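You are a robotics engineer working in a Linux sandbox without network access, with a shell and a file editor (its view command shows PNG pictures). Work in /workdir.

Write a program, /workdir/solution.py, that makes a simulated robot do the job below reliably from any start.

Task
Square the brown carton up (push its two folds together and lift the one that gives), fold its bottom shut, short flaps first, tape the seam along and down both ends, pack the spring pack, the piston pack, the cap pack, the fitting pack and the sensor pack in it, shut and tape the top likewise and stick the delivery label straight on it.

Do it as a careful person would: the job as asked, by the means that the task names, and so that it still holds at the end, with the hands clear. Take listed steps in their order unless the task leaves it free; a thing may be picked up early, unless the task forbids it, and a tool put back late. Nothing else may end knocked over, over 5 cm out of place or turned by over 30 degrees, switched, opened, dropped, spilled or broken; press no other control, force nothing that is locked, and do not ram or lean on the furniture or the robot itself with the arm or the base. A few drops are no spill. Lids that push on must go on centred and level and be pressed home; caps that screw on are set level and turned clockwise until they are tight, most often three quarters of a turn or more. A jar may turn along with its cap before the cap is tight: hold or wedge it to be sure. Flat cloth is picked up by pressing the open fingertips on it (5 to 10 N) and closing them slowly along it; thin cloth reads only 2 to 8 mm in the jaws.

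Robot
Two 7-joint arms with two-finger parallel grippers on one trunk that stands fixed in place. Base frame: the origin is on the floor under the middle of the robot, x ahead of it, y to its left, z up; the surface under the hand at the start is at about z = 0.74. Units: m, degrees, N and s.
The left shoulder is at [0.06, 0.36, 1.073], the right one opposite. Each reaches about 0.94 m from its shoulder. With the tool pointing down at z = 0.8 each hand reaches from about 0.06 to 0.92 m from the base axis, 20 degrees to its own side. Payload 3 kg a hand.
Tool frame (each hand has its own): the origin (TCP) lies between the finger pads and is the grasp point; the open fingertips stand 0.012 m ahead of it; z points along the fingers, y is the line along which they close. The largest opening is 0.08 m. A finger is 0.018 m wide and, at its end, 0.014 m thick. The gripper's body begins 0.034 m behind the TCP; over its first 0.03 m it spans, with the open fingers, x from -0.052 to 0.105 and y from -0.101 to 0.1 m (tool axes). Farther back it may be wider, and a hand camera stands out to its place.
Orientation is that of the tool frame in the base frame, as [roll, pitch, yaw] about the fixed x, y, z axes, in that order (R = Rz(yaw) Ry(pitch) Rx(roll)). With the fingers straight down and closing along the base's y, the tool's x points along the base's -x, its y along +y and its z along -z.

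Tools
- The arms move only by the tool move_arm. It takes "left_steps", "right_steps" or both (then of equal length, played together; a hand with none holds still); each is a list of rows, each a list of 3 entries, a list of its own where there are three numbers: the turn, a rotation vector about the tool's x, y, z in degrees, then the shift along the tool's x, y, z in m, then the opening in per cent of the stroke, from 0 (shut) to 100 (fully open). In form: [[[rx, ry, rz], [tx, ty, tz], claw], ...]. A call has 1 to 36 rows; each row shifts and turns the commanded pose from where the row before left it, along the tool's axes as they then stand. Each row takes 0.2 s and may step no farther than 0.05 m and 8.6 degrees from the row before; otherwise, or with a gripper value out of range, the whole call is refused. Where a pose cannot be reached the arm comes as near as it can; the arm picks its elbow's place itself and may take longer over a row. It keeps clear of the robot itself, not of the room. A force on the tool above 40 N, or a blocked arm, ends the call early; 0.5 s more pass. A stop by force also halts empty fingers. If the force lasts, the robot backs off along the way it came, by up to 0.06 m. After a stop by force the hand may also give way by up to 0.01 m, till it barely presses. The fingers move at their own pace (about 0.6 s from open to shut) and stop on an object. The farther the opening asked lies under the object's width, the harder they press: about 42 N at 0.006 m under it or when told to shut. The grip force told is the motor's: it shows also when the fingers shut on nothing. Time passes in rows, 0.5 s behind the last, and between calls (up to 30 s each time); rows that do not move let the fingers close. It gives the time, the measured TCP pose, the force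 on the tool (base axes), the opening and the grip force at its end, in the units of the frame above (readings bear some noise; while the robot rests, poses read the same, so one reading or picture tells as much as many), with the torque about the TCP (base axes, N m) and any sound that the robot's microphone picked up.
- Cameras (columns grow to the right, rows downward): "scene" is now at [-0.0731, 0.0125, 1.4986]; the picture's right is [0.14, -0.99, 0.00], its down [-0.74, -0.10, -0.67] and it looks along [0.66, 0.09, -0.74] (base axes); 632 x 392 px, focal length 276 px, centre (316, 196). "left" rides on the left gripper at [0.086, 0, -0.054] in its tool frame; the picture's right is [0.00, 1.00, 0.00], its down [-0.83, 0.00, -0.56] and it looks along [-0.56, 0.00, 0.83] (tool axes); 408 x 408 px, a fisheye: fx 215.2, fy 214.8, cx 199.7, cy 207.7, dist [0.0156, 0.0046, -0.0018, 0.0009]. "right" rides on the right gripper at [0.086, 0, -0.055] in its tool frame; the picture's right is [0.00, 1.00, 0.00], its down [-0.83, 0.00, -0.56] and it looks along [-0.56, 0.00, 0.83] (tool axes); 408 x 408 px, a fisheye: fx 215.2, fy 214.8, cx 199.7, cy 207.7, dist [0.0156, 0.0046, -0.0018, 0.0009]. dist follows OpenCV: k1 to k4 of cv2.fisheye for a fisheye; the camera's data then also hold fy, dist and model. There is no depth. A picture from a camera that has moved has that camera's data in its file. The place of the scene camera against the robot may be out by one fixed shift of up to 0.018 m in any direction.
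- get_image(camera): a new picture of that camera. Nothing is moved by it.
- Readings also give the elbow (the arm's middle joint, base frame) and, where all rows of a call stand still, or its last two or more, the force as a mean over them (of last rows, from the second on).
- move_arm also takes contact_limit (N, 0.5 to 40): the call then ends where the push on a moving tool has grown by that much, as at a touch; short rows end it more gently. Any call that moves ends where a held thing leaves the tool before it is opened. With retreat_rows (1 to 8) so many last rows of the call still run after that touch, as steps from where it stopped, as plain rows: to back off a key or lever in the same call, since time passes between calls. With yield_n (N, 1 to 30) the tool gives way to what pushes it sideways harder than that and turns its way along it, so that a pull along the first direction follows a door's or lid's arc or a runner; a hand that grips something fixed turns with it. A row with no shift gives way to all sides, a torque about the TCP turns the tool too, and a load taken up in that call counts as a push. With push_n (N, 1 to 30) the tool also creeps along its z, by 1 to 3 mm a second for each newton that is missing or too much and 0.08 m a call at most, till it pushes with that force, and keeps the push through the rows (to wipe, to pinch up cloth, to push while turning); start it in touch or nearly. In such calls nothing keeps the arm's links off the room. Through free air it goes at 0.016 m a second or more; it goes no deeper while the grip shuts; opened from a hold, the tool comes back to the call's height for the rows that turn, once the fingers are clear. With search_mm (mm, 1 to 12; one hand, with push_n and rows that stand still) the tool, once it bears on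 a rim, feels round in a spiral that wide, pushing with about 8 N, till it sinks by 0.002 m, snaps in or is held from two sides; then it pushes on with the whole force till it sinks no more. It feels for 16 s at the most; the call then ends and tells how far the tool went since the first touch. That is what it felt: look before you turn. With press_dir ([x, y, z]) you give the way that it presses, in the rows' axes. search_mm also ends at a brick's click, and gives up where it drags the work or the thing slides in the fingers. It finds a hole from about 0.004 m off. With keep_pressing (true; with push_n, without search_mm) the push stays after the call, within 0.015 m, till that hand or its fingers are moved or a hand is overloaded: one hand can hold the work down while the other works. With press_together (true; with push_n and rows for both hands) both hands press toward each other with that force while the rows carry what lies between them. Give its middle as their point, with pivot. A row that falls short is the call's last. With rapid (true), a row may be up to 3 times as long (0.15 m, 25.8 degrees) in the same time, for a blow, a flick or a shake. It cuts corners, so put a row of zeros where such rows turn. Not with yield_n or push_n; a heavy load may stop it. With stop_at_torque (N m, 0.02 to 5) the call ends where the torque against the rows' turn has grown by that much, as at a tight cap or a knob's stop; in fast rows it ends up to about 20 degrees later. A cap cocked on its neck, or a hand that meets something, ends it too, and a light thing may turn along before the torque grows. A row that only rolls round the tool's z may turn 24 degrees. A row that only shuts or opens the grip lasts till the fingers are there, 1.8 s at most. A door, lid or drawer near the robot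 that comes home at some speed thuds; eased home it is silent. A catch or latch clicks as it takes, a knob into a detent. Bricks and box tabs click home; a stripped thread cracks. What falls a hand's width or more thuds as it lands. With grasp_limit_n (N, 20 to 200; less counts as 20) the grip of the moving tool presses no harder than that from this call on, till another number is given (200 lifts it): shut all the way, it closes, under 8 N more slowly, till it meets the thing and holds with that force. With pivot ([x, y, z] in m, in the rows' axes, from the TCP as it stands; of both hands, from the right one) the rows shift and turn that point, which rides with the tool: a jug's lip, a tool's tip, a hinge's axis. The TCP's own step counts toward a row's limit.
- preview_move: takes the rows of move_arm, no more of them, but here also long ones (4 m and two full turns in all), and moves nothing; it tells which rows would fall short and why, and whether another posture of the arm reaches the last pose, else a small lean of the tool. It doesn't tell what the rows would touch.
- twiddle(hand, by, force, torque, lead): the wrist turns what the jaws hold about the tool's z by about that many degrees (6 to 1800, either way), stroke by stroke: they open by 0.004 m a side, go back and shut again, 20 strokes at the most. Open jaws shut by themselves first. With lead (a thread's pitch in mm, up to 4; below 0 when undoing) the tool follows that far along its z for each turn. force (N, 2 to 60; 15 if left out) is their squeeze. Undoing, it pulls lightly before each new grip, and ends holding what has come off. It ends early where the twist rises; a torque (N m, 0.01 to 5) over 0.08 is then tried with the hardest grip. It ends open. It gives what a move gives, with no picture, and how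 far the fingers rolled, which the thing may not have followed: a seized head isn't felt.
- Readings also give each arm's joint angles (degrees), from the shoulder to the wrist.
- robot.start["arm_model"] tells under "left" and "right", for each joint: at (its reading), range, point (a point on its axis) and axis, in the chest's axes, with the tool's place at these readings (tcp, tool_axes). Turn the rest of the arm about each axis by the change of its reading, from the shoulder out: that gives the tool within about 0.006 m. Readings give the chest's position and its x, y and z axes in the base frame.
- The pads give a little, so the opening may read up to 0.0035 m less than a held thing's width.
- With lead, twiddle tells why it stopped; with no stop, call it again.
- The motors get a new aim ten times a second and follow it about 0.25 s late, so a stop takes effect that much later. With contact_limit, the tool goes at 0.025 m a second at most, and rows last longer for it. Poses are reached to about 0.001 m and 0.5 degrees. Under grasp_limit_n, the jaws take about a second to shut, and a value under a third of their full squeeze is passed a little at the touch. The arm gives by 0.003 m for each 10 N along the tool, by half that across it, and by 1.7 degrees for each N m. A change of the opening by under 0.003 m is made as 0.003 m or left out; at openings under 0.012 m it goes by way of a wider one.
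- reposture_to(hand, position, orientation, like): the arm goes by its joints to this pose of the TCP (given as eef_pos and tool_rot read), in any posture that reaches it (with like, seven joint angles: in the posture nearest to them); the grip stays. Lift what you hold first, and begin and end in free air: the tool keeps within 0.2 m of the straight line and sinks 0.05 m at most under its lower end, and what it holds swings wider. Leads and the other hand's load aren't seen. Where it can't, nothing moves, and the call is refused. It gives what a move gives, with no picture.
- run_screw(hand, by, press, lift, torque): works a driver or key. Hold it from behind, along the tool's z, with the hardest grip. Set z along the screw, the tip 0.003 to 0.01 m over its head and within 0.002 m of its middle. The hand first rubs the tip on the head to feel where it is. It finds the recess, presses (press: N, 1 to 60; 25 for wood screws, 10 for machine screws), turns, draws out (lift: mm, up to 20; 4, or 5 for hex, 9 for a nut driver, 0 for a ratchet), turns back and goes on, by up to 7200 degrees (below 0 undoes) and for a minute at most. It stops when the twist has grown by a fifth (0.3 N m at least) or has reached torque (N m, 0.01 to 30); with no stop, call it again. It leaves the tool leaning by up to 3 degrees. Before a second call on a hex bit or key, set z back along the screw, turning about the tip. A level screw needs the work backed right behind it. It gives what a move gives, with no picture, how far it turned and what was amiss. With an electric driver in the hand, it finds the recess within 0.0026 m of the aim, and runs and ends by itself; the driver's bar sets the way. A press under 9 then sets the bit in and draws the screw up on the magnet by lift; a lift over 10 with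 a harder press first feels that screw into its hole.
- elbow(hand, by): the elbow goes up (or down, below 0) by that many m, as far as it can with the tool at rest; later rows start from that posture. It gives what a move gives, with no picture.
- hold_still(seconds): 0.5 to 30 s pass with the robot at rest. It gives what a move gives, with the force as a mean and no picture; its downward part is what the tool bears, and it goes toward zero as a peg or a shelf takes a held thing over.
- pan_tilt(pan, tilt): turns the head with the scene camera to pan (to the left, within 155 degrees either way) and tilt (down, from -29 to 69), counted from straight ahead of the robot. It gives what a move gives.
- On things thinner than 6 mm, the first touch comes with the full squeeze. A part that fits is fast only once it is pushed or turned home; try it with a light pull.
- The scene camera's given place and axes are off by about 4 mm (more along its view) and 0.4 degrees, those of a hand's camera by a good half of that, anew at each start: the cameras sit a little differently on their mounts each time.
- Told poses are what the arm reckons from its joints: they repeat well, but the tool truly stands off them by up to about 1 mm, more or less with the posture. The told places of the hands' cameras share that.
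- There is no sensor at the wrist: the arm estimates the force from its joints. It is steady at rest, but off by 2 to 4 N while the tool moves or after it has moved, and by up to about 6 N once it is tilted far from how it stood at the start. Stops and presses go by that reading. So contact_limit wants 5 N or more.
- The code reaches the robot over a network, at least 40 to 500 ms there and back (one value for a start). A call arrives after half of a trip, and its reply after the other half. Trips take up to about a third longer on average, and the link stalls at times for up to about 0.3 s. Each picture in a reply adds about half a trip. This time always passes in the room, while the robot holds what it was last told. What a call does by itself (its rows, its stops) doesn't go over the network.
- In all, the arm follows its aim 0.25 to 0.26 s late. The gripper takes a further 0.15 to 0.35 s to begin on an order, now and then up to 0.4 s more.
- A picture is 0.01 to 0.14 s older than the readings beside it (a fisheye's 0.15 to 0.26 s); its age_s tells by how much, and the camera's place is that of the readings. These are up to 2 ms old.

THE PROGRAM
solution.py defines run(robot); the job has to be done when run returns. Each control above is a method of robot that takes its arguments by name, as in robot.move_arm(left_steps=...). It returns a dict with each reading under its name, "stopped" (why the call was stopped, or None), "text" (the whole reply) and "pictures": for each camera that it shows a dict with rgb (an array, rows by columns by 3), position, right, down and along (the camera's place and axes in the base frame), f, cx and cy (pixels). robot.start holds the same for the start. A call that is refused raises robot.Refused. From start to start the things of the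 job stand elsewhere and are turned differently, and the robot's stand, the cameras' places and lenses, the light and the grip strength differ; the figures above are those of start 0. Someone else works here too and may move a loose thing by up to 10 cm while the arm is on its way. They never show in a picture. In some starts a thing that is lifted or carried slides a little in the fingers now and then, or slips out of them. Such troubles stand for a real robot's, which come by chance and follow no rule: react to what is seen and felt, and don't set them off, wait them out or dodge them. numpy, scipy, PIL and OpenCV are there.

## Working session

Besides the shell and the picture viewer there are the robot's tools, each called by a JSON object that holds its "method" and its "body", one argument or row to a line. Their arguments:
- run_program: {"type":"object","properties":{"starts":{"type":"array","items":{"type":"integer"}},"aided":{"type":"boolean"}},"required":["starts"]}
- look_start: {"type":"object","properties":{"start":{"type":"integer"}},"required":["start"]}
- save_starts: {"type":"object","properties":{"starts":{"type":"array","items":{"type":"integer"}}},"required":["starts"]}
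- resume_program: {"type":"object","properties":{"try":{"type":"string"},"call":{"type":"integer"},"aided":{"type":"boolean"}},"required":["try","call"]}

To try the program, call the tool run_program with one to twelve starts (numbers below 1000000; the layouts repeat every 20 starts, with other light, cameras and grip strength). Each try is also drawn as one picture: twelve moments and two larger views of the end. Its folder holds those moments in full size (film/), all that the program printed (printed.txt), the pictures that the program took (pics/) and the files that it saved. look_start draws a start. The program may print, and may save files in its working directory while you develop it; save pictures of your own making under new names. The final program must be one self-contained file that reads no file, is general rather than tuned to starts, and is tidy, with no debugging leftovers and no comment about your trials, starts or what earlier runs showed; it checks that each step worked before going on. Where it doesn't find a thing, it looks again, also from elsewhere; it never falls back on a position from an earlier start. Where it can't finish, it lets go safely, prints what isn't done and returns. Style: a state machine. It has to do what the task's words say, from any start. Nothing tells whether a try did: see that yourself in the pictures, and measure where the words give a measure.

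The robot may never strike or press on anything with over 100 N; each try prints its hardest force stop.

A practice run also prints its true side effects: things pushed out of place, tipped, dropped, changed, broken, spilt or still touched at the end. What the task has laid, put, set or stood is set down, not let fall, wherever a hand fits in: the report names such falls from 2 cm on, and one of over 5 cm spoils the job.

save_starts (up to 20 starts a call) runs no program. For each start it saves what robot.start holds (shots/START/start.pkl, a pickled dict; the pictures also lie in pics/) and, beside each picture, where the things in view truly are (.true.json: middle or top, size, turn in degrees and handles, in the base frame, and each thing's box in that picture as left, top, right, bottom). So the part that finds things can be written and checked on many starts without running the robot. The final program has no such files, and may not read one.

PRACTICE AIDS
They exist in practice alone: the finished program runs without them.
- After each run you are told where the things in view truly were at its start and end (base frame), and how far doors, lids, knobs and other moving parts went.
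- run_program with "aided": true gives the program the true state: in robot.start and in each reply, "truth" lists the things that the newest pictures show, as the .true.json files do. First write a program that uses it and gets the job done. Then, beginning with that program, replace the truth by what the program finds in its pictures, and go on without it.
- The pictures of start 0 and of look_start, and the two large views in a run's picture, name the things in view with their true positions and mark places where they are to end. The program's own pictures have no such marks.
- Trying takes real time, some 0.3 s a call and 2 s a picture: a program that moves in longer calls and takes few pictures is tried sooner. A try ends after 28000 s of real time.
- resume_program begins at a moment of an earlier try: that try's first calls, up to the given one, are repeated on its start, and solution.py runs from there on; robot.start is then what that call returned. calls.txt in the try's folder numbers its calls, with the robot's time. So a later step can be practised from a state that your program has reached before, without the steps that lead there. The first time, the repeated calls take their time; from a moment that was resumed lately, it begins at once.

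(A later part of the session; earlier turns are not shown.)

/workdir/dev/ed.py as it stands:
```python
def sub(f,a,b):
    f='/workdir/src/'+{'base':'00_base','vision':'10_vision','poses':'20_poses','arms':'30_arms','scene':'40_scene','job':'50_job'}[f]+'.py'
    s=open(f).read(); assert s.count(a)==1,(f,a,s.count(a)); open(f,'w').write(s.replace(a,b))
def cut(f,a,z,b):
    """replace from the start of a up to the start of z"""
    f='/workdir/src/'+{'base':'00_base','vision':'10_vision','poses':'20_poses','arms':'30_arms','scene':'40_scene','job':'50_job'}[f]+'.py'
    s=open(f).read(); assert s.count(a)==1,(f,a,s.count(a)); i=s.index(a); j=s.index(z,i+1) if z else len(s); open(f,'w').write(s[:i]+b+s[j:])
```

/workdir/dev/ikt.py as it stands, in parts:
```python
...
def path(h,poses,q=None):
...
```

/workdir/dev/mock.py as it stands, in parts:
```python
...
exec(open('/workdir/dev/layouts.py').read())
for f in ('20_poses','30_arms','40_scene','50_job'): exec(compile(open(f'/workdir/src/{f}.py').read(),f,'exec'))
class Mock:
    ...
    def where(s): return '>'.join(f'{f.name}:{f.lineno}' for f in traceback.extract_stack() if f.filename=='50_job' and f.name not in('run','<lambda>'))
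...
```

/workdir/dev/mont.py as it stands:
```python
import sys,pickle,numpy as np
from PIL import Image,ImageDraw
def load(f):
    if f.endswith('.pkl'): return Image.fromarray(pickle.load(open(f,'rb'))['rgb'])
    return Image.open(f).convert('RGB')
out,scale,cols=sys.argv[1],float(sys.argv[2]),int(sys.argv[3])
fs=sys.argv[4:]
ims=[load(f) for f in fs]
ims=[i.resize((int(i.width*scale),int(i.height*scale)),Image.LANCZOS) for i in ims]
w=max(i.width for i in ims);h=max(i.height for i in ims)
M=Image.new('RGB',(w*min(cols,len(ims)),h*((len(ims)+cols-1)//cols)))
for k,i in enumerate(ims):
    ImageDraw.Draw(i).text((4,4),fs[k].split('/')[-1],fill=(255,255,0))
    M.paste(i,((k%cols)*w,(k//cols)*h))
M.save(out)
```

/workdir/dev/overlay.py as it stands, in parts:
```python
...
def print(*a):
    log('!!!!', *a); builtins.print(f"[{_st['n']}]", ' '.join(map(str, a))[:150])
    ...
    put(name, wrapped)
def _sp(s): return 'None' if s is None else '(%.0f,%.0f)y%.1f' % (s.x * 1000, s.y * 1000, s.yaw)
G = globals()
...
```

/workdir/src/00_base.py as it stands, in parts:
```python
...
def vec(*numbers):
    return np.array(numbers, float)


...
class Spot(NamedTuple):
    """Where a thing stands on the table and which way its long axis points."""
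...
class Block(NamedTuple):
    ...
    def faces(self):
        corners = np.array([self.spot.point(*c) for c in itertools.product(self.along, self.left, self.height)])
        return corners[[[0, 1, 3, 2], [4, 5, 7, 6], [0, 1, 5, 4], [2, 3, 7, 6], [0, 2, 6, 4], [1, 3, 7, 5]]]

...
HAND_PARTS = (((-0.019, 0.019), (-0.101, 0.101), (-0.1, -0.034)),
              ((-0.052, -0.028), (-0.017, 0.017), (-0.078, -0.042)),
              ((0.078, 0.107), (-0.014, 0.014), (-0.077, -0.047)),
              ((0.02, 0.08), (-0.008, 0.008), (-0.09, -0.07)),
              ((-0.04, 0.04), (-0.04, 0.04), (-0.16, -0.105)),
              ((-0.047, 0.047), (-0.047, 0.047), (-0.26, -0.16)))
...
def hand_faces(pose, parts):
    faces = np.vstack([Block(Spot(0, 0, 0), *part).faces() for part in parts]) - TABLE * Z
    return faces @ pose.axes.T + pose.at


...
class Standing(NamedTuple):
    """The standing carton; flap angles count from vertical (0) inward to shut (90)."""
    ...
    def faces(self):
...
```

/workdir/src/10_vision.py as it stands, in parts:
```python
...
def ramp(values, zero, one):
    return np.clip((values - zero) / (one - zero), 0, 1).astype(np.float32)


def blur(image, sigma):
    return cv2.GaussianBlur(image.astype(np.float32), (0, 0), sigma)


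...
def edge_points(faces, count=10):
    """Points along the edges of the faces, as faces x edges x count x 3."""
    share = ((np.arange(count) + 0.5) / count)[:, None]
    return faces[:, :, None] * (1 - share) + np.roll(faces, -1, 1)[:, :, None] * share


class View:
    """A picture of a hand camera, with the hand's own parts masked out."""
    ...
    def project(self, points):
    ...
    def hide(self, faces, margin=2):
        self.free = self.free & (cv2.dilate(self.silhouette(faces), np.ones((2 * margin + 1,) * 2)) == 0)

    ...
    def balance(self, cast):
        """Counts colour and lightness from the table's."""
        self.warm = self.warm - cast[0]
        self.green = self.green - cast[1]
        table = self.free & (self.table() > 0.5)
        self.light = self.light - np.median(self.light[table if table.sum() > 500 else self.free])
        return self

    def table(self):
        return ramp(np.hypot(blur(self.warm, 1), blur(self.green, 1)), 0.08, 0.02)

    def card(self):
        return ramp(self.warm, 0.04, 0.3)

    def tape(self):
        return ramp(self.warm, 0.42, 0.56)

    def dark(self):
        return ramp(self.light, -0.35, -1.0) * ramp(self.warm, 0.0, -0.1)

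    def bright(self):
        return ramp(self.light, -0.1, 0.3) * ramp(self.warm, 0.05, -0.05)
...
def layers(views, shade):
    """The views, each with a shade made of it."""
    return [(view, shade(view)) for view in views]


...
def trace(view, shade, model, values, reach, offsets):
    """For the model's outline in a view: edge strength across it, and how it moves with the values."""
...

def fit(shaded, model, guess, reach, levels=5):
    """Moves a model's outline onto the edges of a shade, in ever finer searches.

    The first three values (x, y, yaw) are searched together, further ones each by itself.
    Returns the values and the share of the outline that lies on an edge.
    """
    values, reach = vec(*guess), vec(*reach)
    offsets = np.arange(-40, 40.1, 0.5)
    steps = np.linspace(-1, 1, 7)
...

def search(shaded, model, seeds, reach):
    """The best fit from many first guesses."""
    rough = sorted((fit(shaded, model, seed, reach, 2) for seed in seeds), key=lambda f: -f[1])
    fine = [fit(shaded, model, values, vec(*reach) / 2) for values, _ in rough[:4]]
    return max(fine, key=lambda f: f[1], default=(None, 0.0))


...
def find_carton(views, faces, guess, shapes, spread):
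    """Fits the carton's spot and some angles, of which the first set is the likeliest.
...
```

View /tmp/a.jpg

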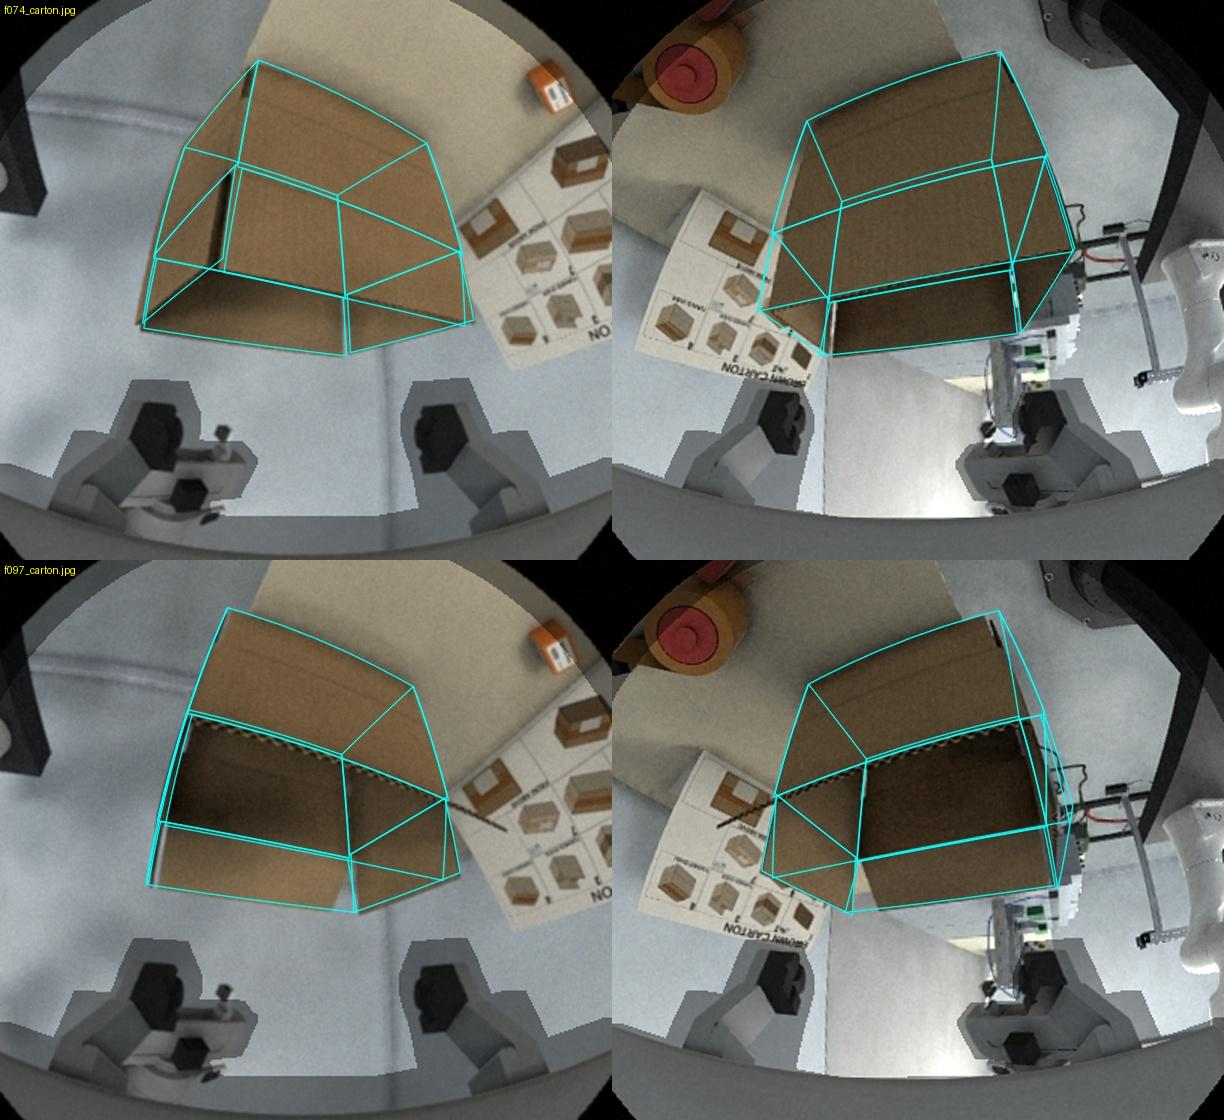

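```bash
cd /workdir && cat > dev/vl.py <<'E'
import sys,glob,pickle,time
for f in ('00_base','10_vision','20_poses','30_arms','40_scene','50_job'): exec(compile(open(f'/workdir/src/{f}.py').read(),f,'exec'))
np.set_printoptions(linewidth=250,suppress=True,precision=3)
def _rich(o):
    if isinstance(o, tuple) and len(o) == 3 and isinstance(o[0], str) and o[0] == '@': return globals()[o[1]](*[_rich(x) for x in o[2]])
    if isinstance(o, (tuple, list)): return type(o)(_rich(x) for x in o)
    if type(o) is dict: return {k: _rich(v) for k, v in o.items()}
    return o
def load(run,*calls):
    out=[]
    for c in calls:
        for f in sorted(glob.glob(f'/workdir/runs/{run}/v{c:03d}?.pkl')):
            pic,poses,cast=pickle.load(open(f,'rb')); me,other=_rich(poses)
            v=View(dict(pic,rgb=cv2.imdecode(pic['rgb'],1)),me); v.hide(hand_faces(other,HAND_PARTS)); out.append(v.balance(cast))
    return out
def snap(run,c): return _rich(pickle.load(open(f'/workdir/runs/{run}/snap{c:03d}.pkl','rb')))
def draw(path,views,faces,k=1.5):
    ims=[]
    for view in views:
        im=cv2.resize(np.clip(view.picture['rgb']*1.25*(0.6+0.4*view.free[...,None]),0,255).astype(np.uint8),None,fx=k,fy=k,interpolation=cv2.INTER_CUBIC)
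        for f in faces:
            for o in view.project(np.concatenate([f[:,:,None],edge_points(f,6)],2)).reshape(len(f),-1,2):
                cv2.polylines(im,[np.round((o*k+(k-1)/2)*16).astype(np.int32)],True,(0,255,255),1,cv2.LINE_AA,4)
        ims.append(im[:int(374*k)])
    cv2.imwrite(path,np.hstack(ims)[...,::-1])
def sp(s): return 'None' if s is None else '(%.0f,%.0f)y%.1f'%(s.x*1000,s.y*1000,s.yaw)
E
python3 - <<'E'
import sys; sys.path.insert(0,'dev')
from ed import *
cut('vision','def fit(shaded','def search(','''def settle(strength, motion, weight, gaps, width):
    """The change of all values at once that draws the outline onto the edges close to it."""
    change = np.zeros(motion.shape[1])
    damping = 0.02 * weight.sum()
    for _ in range(6):
        left = gaps - (motion @ change)[:, None]
        pull = strength * np.exp(-(left / width) ** 2 / 2)
        weighted = motion.T * weight / (pull.sum(1) + 1)
        change += np.linalg.solve(weighted * pull.sum(1) @ motion + damping * np.eye(len(change)),
                                  weighted @ (pull * left).sum(1) - damping * change)
    return np.clip(change, -1, 1)


def fit(shaded, model, guess, reach, levels=5):
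    """Moves a model's outline onto the edges of a shade, in ever finer searches.

    The first three values (x, y, yaw) are searched together, further ones each by itself.
    Returns the values and the share of the outline that lies on an edge.
    """
    values, reach = vec(*guess), vec(*reach)
    offsets = np.arange(-40, 40.1, 0.5)
    steps = np.linspace(-1, 1, 7)
    groups = [[0, 1, 2]] + [[k] for k in range(3, len(values))]
    quality = 0.0
    for level in range(levels):
        narrowed = reach * vec(*[0.5] * 3, *[0.7] * (len(values) - 3)) ** level
        traces = [trace(view, shade, model, values, narrowed, offsets) for view, shade in shaded]
        strength, motion, weight = (np.concatenate(part) for part in zip(*traces))
        if weight.sum() < 25:
            return values, 0.0
        width = max(0.5, abs(motion[:, :2]).max() / 6)
        smooth = cv2.GaussianBlur(strength.astype(np.float32), (41, 1), 2 * width)
        change = np.zeros(len(values))
        for group in groups:
            trials = np.tile(change, (len(steps) ** len(group), 1))
            trials[:, group] = list(itertools.product(steps, repeat=len(group)))
            score = along_rows(smooth, offsets, trials @ motion.T) @ weight
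            change = trials[np.argmax(score - 0.002 * weight.sum() * (trials ** 2).sum(1))]
        change += settle(strength, motion, weight, offsets - (motion @ change)[:, None], width + 1)
        values += change * narrowed
        quality = ramp(along_rows(strength, offsets, motion @ change), 0.1, 0.45) @ weight / weight.sum()
    return values, quality


''')
sub('vision','def settle(','''def along_rows(table, offsets, wanted):
    """Each row of the table, whose columns belong to the offsets, read at the wanted offset."""
    place = np.interp(wanted, offsets, np.linspace(0, len(offsets) - 1.001, len(offsets)))
    rows, low = np.arange(len(table)), place.astype(int)
    return table[rows, low] * (low + 1 - place) + table[rows, low + 1] * (place - low)


def settle(''')
E
cat > /tmp/t1.py <<'E'
exec(open('/workdir/dev/vl.py').read())
for run,c,g,a,tr in (('054_start4',74,(.6,-.17,0),(68,0,0,0),'593,-173 y0 72 0 0 0'),('054_start4',83,(.6,-.17,0),(68,0,0,0),'same'),('054_start4',97,(.59,-.17,0),(90,-45,-45,0),'586,-171 y-1 88 -43'),('054_start4',116,(.59,-.17,0),(90,-45,-45,0),'588,-173 y0 87 -42'),
    ('054_start13',76,(.58,-.18,0),(68,0,0,0),'583,-182 y0 72')):
  v=load(run,c)
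  for spread in ((8,25,25,25),(8,8,8,8)):
    t=time.time(); card=layers(v,View.card)
    r=search(card,lambda x,y,yaw,*a:Standing(Spot(x,y,yaw),False,*a).faces(),[(*g,*a)],vec(.024,.024,8,*spread)); print(run,c,r[0]*vec(1000,1000,1,1,1,1,1),'q%.2f'%r[1],'| true',tr,'%.1fs'%(time.time()-t))
  draw(f'/tmp/d{c}.jpg',v,[Standing(Spot(*r[0][:3]),False,*r[0][3:]).faces()])
for run,c,g,a,tr in (('054_start4',64,(.59,-.06,2),(73,),'586,-53 y2 68'),('054_start4',54,(.59,-.04,2),(12,),'587,-40 y2 11'),('054_start7',113,(.55,-.1,8),(90,),'533,-31 y5 33'),('053_start7',101,(.58,-.16,2),(73,),'577,-133 y2 10'),('053_start4',70,(.59,-.06,2),(73,),'584,66 y3 6')):
    t=time.time(); r=find_carton(load(run,c),lying_faces,Spot(*g),[a,[6],[30],[52],[75]],[15]); print(sp(r[0]),r[1],'q%.2f'%r[2],'| true',tr,'%.1fs'%(time.time()-t))
E
python3 /tmp/t1.py; python3 dev/mont.py /tmp/a.jpg 1 1 /tmp/d74.jpg /tmp/d97.jpg
```

```text
054_start4 74 [ 596.921 -169.942   -1.35    73.064   11.331    2.       2.801] q0.70 | true 593,-173 y0 72 0 0 0 0.1s
054_start4 74 [ 597.163 -169.984   -1.321   72.892   11.054    1.459    2.421] q0.70 | true 593,-173 y0 72 0 0 0 0.1s
054_start4 83 [ 596.328 -169.945   -1.074   73.124   11.326    2.787    2.975] q0.73 | true same 0.2s
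054_start4 83 [ 596.612 -169.852   -1.267   73.067   10.726    1.867    2.887] q0.72 | true same 0.1s
054_start4 97 [ 587.392 -167.91    -0.304   89.633  -51.313  -44.909    1.31 ] q0.72 | true 586,-171 y-1 88 -43 0.2s
054_start4 97 [ 587.487 -168.045   -0.35    89.676  -49.573  -44.773    1.099] q0.72 | true 586,-171 y-1 88 -43 0.2s
054_start4 116 [ 589.337 -169.531    0.146   87.739  -51.349  -42.802    2.781] q0.67 | true 588,-173 y0 87 -42 0.2s
054_start4 116 [ 589.315 -169.553    0.129   87.761  -51.332  -42.891    2.819] q0.67 | true 588,-173 y0 87 -42 0.2s
054_start13 76 [ 579.142 -181.738    1.021   74.727    9.527   10.153    2.611] q0.90 | true 583,-182 y0 72 0.2s
054_start13 76 [ 579.029 -181.731    1.053   74.794    9.477   10.146    2.649] q0.89 | true 583,-182 y0 72 0.2s
(589,-53)y2.5 [68.457] q0.89 | true 586,-53 y2 68 0.2s
(589,-42)y2.2 [10.875] q0.96 | true 587,-40 y2 11 0.2s
(532,-34)y4.9 [33.063] q0.96 | true 533,-31 y5 33 1.9s
(576,-136)y2.2 [10.822] q0.93 | true 577,-133 y2 10 2.0s
(586,72)y3.2 [6.332] q0.97 | true 584,66 y3 6 2.0s
```

View /tmp/a.jpg

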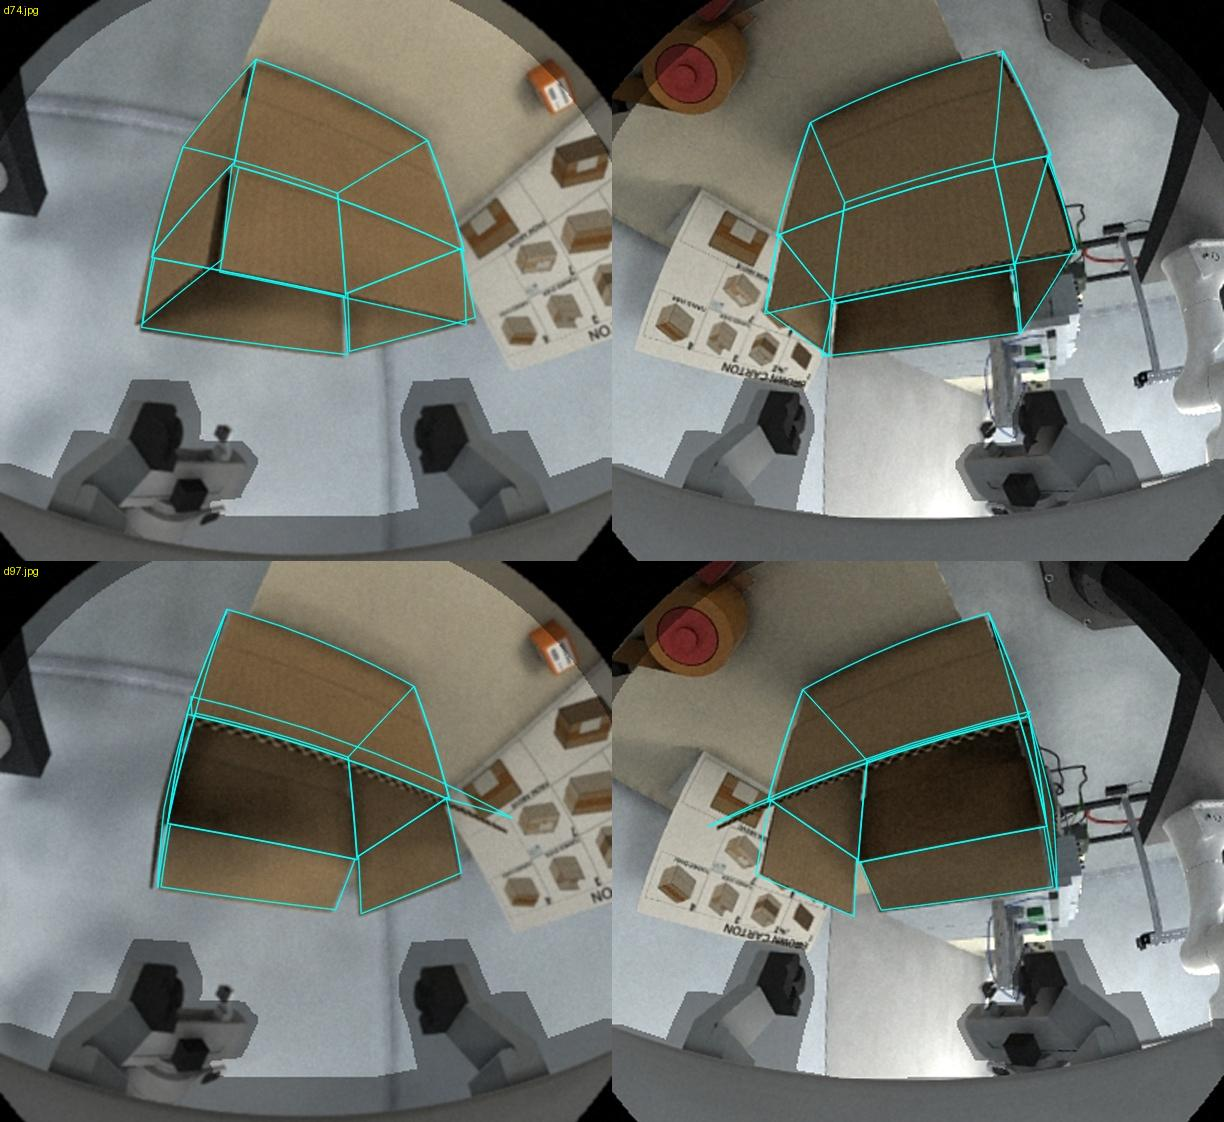

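```bash
cd /workdir && cat > /tmp/t2.py <<'E'
exec(open('/workdir/dev/vl.py').read())
v=load('054_start13',76)
f=Standing(Spot(.5835,-.182,0),False,72,0,0,0).faces()
draw('/tmp/d1.png',v,[f],2)
for w in v:
    w.picture['rgb']=np.repeat((w.card()*200).astype(np.uint8)[...,None],3,2)
draw('/tmp/d2.png',v,[f],2)
a=np.vstack([cv2.imread('/tmp/d1.png')[:560],cv2.imread('/tmp/d2.png')[:560]]); cv2.imwrite('/tmp/a.jpg',a)
E
python3 /tmp/t2.py
```

```text
(no output)
```

View /tmp/a.jpg

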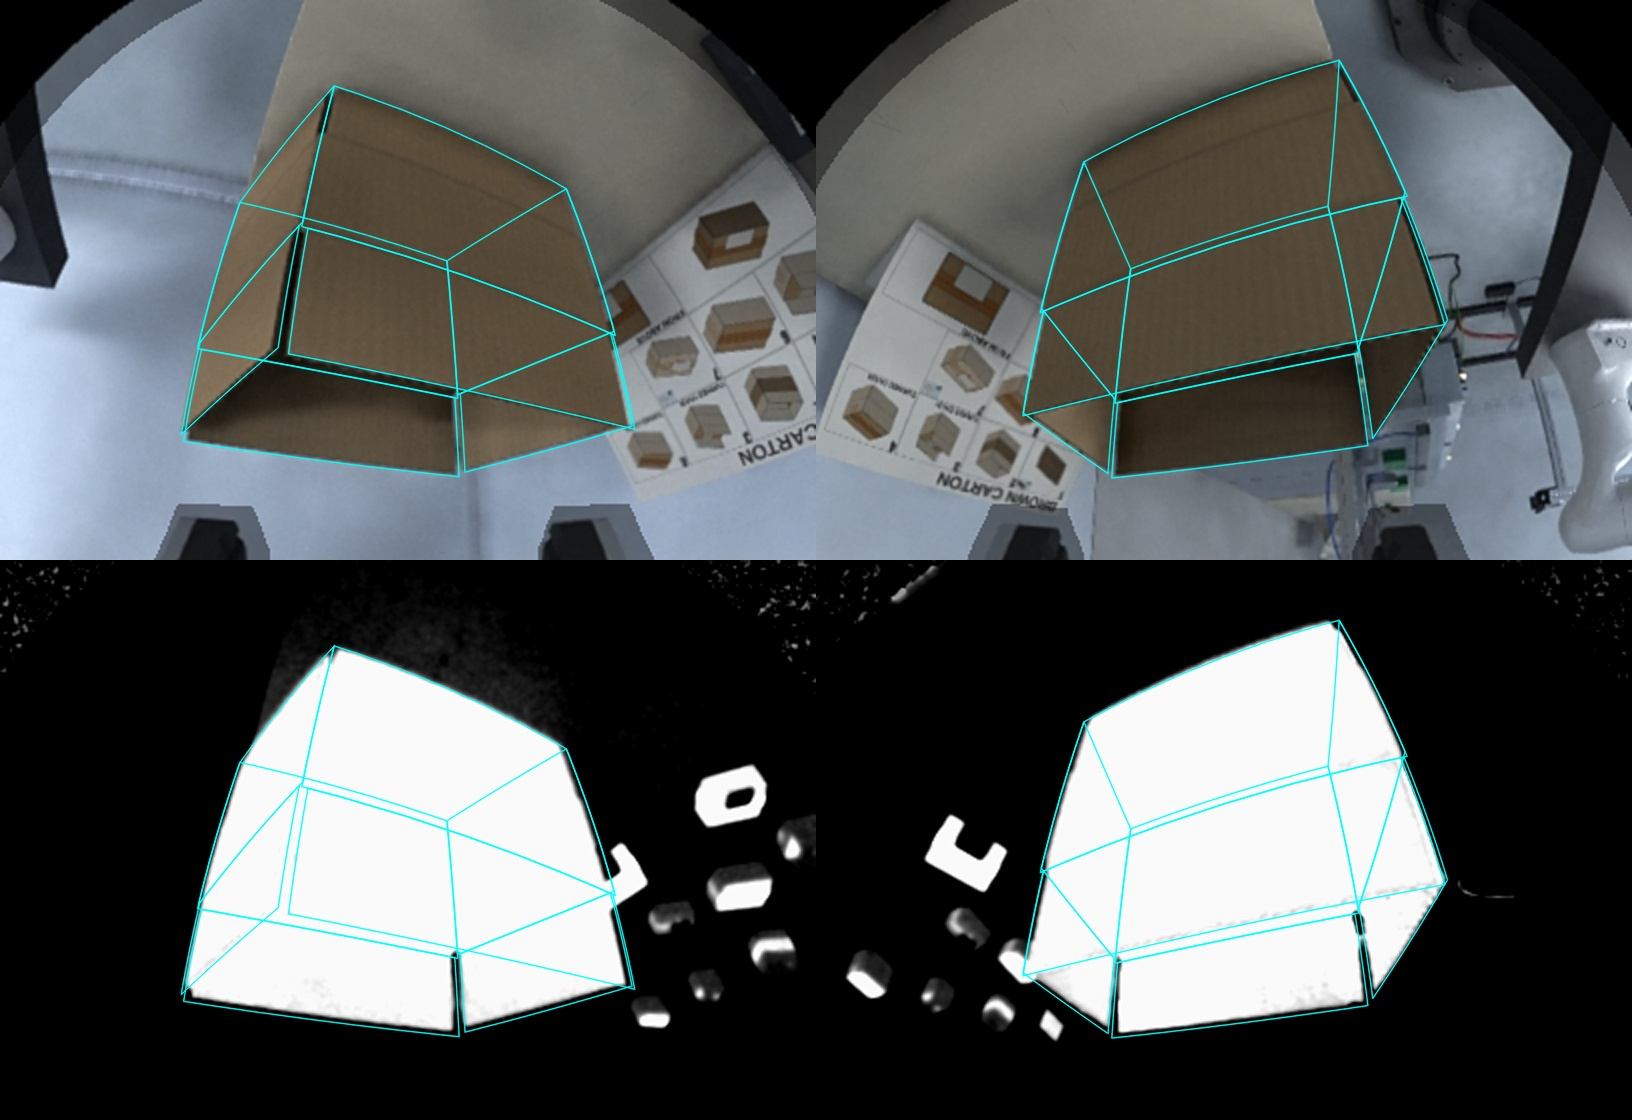

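```bash
cd /workdir && python3 - <<'E'
import sys; sys.path.insert(0,'dev')
from ed import *
sub('vision','''    def card(self):
        return ramp(self.warm, 0.04, 0.3)
''','''    def card(self):
        """How much each pixel is card; at the edges, as its share in the mix with what lies behind."""
        shade, rgb = ramp(self.warm, 0.04, 0.3), blur(self.picture["rgb"], 0.6)
        cores = [cv2.erode(core.astype(np.float32), np.ones((size, size))) for core, size in ((shade > 0.7, 3), (shade < 0.4, 7))]
        inner, outer = (blur(rgb * core[..., None], 3) / (blur(core, 3)[..., None] + 1e-6) for core in cores)
        tint = inner - outer * (inner * outer).sum(-1, keepdims=True) / ((outer ** 2).sum(-1, keepdims=True) + 1)
        share = np.clip((rgb * tint).sum(-1) / ((inner * tint).sum(-1) + 1), 0, 1)
        at_edge = (sum(cores) == 0) & (np.minimum(blur(cores[0], 3), blur(cores[1], 3)) > 0.004)
        return np.where(at_edge, share, shade)
''')
E
python3 /tmp/t1.py; python3 /tmp/t2.py
```

```text
054_start4 74 [ 593.855 -170.114   -0.65    72.614    6.867   -2.832    2.226] q0.80 | true 593,-173 y0 72 0 0 0 0.3s
054_start4 74 [ 593.71  -170.459   -0.545   72.205    6.144   -3.345    1.885] q0.81 | true 593,-173 y0 72 0 0 0 0.3s
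054_start4 83 [ 593.801 -170.545   -0.613   72.301    4.928   -1.818    2.095] q0.80 | true same 0.3s
054_start4 83 [ 593.817 -170.405   -0.638   72.352    5.571   -2.718    2.35 ] q0.79 | true same 0.3s
054_start4 97 [ 586.349 -167.088   -0.377   89.65   -46.01   -37.743    0.839] q0.80 | true 586,-171 y-1 88 -43 0.3s
054_start4 97 [ 586.384 -167.082   -0.42    89.657  -45.416  -37.76     0.546] q0.81 | true 586,-171 y-1 88 -43 0.3s
054_start4 116 [ 585.445 -170.002   -0.433   86.769  -45.449  -37.465   -0.86 ] q0.73 | true 588,-173 y0 87 -42 0.3s
054_start4 116 [ 587.78  -169.575   -0.021   88.34   -45.289  -36.74     2.213] q0.74 | true 588,-173 y0 87 -42 0.3s
054_start13 76 [ 580.526 -181.982    0.139   73.644    4.273    5.755    1.325] q0.93 | true 583,-182 y0 72 0.2s
054_start13 76 [ 580.543 -181.964    0.119   73.63     4.463    5.518    1.34 ] q0.93 | true 583,-182 y0 72 0.3s
(588,-53)y2.6 [68.608] q0.92 | true 586,-53 y2 68 0.3s
(588,-42)y2.0 [11.627] q0.96 | true 587,-40 y2 11 0.3s
(532,-34)y4.8 [33.513] q0.95 | true 533,-31 y5 33 2.1s
(576,-136)y2.1 [10.778] q0.96 | true 577,-133 y2 10 1.8s
(584,72)y3.2 [6.976] q0.99 | true 584,66 y3 6 2.0s
```

View /tmp/a.jpg

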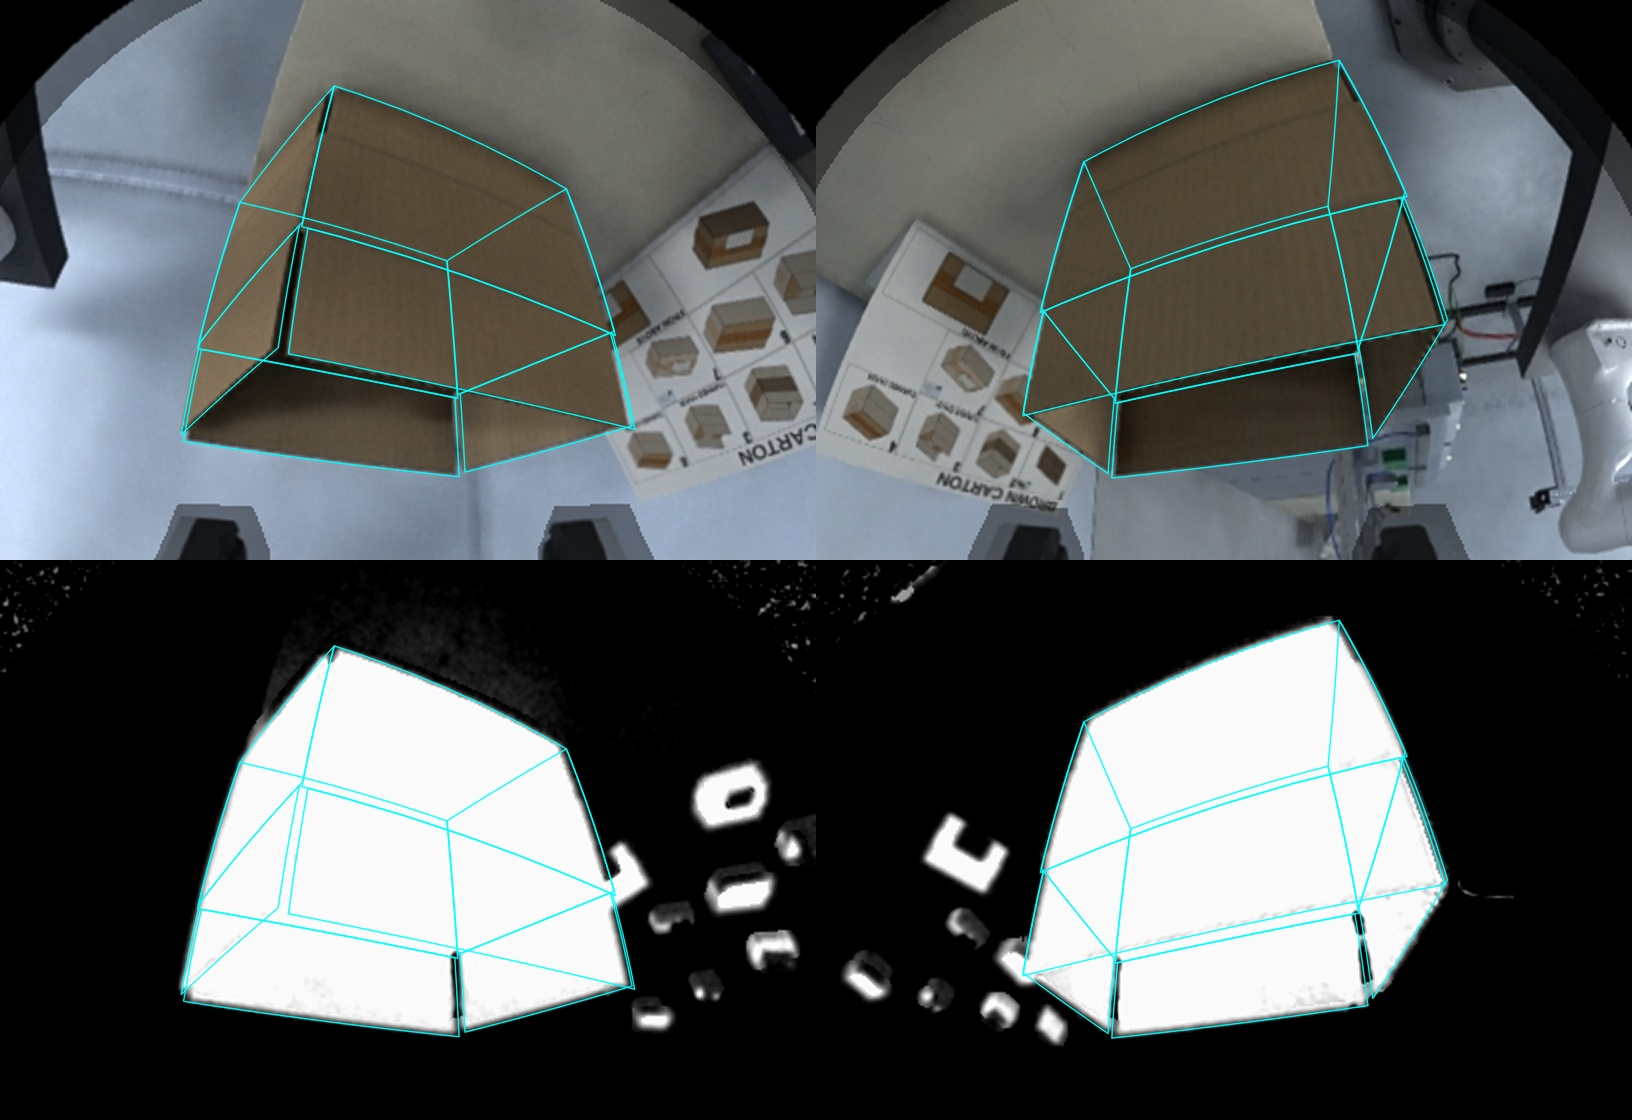

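```bash
cd /workdir && ./lg 054_start7 0 86 | grep -E "SURVEY|SEE carton|:150[34] R.*C=|====" | cut -c1-150; ./lg 054_start11 8 110 | grep -vE "see_carton|restage>|jaws" | cut -c1-170
```

```text
==== survey (call 0, real 0 s)
 SURVEY True (752,-458,-18) (560,-170)y8.0 (570,-210)y0.0 (530,-200)y28.0
==== clear (call 8, real 40 s)
==== clear (call 21, real 84 s)
==== clear (call 34, real 124 s)
==== clear (call 44, real 150 s)
==== clear (call 54, real 170 s)
==== clear (call 67, real 209 s)
==== align (call 67, real 209 s)
 SEE carton (518,-179)y9.4 (1.4) q0.96
77 131s :1504 R(561,-170,765)F(-1,-2,7) miss3/0 C=(549,-96,742)y-82
==== align (call 77, real 239 s)
 SEE carton (549,-102)y8.3 (1.4) q0.98
86 145s :1504 R(560,-170,765)F(-1,-1,6) miss3/0 C=(549,-88,742)y-82
==== align (call 86, real 263 s)
# /workdir/runs/054_start11
 SEE gun (641,-622)y8.2
 SEE label (770,32)y0.0
 SEE spring pack (519,-16)y169.5 0.032
 SEE piston pack (495,161)y97.5 0.03
 SEE fitting pack (816,-120)y78.0 0.03
 SEE sensor pack (642,114)y93.0 0.036
 SEE cap pack (622,21)y114.8 0.042
 SURVEY True (888,-562,-130) (580,-295)y0.0 (580,-180)y0.0 (600,-200)y21.0
==== clear (call 8, real 37 s)
9 23s go_alone>go_both:1489 L(519,-16,899) R(499,-500,1100)
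 SEE spring pack (520,-15)y170.2 0.032
17 35s make_room>restage:1489 L(520,70,770)F(2,0,4) o43.9/23N STOP row 1 (left hand): touchi spring=(521,70,756)y170
19 38s make_room>restage:1489 L(520,70,899)
 SEE spring pack (520,69)y169.5 0.032
==== clear (call 21, real 77 s)
22 43s go_alone>go_both:1489 L(581,21,918) R(500,-500,1100)
 SEE cap pack (624,24)y114.0 0.042
25 46s drag>press:1489 L(582,24,802)
26 48s drag>press:1489 L(582,24,787) miss7/1 STOP row 1 (left hand): touchi
27 48s drag>press:1489 L(582,24,787)F(1,0,8) miss3/0
28 50s make_room>drag:1489 L(548,23,787)F(4,2,6) miss3/0 cap=(589,23,761)y-65
29 52s make_room>drag:1489 L(547,24,915)
 SEE cap pack (589,23)y114.0 0.042
==== clear (call 31, real 99 s)
32 57s go_alone>go_both:1489 L(589,23,909) R(500,-500,1100)
 SEE cap pack (589,22)y114.0 0.042
40 69s make_room>restage:1489 L(579,209,779) o44.9/23N STOP row 1 (left hand): touchi cap=(578,210,761)y-66
42 73s make_room>restage:1489 L(580,212,908)
 SEE cap pack (578,209)y113.2 0.042
==== clear (call 44, real 134 s)
45 80s go_alone>go_both:1489 L(500,260,1100) R(824,-161,904)
 SEE fitting pack (818,-118)y78.8 0.03
48 83s drag>press:1489 R(824,-160,790)
49 85s drag>press:1489 R(825,-160,775) miss7/0 STOP row 1 (right hand): touch
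50 86s drag>press:1489 R(825,-159,775)F(-2,0,5) miss3/0
51 87s make_room>drag:1489 R(798,-181,775)F(1,3,4) miss3/0 fitting=(793,-140,755)y-100
52 89s make_room>drag:1489 R(798,-182,902)
 SEE fitting pack (791,-139)y80.2 0.03
==== clear (call 54, real 160 s)
==== align (call 54, real 161 s)
 SEE carton (644,-220)y12.3 (2.0) q0.99
59 101s go_alone>go_both:1502 L(500,260,1100) R(662,-297,790)
60 102s press:1503 R(662,-298,777)
61 103s press:1503 R(661,-298,765) miss12/0 STOP row 1 (right hand): touch
62 104s press:1503 R(662,-298,765)F(-4,-1,8) miss3/0
63 108s :1504 R(582,-295,765)F(3,1,8) miss3/0 C=(590,-214,742)y-84 
==== align (call 63, real 189 s)
 SEE carton (589,-218)y6.0 (1.4) q1.00
68 117s go_alone>go_both:1502 L(501,260,1100) R(598,-298,790)
69 118s press:1503 R(597,-298,775)
70 120s press:1503 R(598,-298,765) miss12/0 STOP row 1 (right hand): touch
71 120s press:1503 R(598,-298,765)F(-4,-2,8) miss3/0
72 123s :1504 R(581,-295,765)F(1,-1,8) miss3/0 C=(581,-211,742)y-87 
==== align (call 72, real 211 s)
 SEE carton (580,-216)y3.3 (1.4) q0.99
==== crack (call 76, real 221 s)
77 131s go_both:1516 L(572,-80,778) R(597,-511,780)
78 132s :1517 L(572,-81,753) R(598,-510,755)
79 134s :1520 L(575,-75,753)F(1,26,8) miss11/1 R(595,-491,757)F(1,-28,0) miss12/1 q(-14,34,0,124,-2,22,-105) C=(580,-203,742)y-87
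80 136s :1520 L(575,-75,753)F(1,26,8) miss12/1 R(595,-490,768)F(0,-26,0) miss12/1 C_left_wall=7 C_back_wall=173
81 144s :1520 L(572,-86,753) R(597,-506,785) C=(580,-215,742)y-87 C_left_wall=11 C_back_wall=169
82 145s :1520 L(572,-86,753) R(598,-513,778)
83 146s :1521 L(572,-81,753)
==== align (call 83, real 258 s)
 SEE carton (580,-219)y3.3 (10.8) q0.99
==== square (call 87, real 267 s)
88 154s go_both:1531 L(573,-80,780) R(596,-473,810)
89 156s :1532 L(574,-88,753)F(3,2,3) R(595,-458,785)
90 163s :1534 L(573,-47,755)F(-0,6,5) miss4/1 R(587,-306,909)F(0,-6,4) miss4/0 C=(580,-223,742)y-87 C_left_wall=92 C_back_wall=88
91 167s :1537 L(500,261,1101) C=(579,-216,742)y-87 C_back_wall=90 C_left_wall=90
92 171s :1542 R(582,-228,871)F(-1,2,4) C=(580,-239,742)y-87 C_back_wall=48 C_left_wall=132
93 174s :1543 R(586,-309,971) C=(580,-227,742)y-87 C_back_wall=112 C_left_wall=68
==== align (call 93, real 312 s)
     C_right_wall=68
 SEE carton (580,-228)y3.2 (68.0) q0.84
==== stand (call 97, real 323 s)
98 184s go_alone>go_both:1551 L(424,-297,894) R(500,-500,1100)
99 185s :1552 L(474,-295,893)
101 194s :1558 L(610,-105,999) o3.3/23N C=(558,-257,882)y-1t87 C_back_B=-2 C_back_wall=108 C_right_wall=72 C_left_wall=72
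102 195s :1559 L(611,-106,982)F(-1,2,5) miss3/1 o3.3/24N C=(557,-260,872)y0t90 
==== splay (call 103, real 357 s)
 SEE carton (586,-181)y0.7 (70.1,10.0,2.5,1.2) q0.82
108 209s go_both:1574 L(641,-118,1052) miss22/3 q(34,50,16,47,-18,91,44) R(525,-259,1035) miss5/3 STOP row 15 (left hand): the arm was blocked (arm near the other arm); t
!!!! Trouble in state splay: row 15 (left hand): the arm was blocked (arm near the other arm)
110 211s release:1330 L(640,-118,1054)F(3,0,4) miss2/0 R(524,-258,1036)
```

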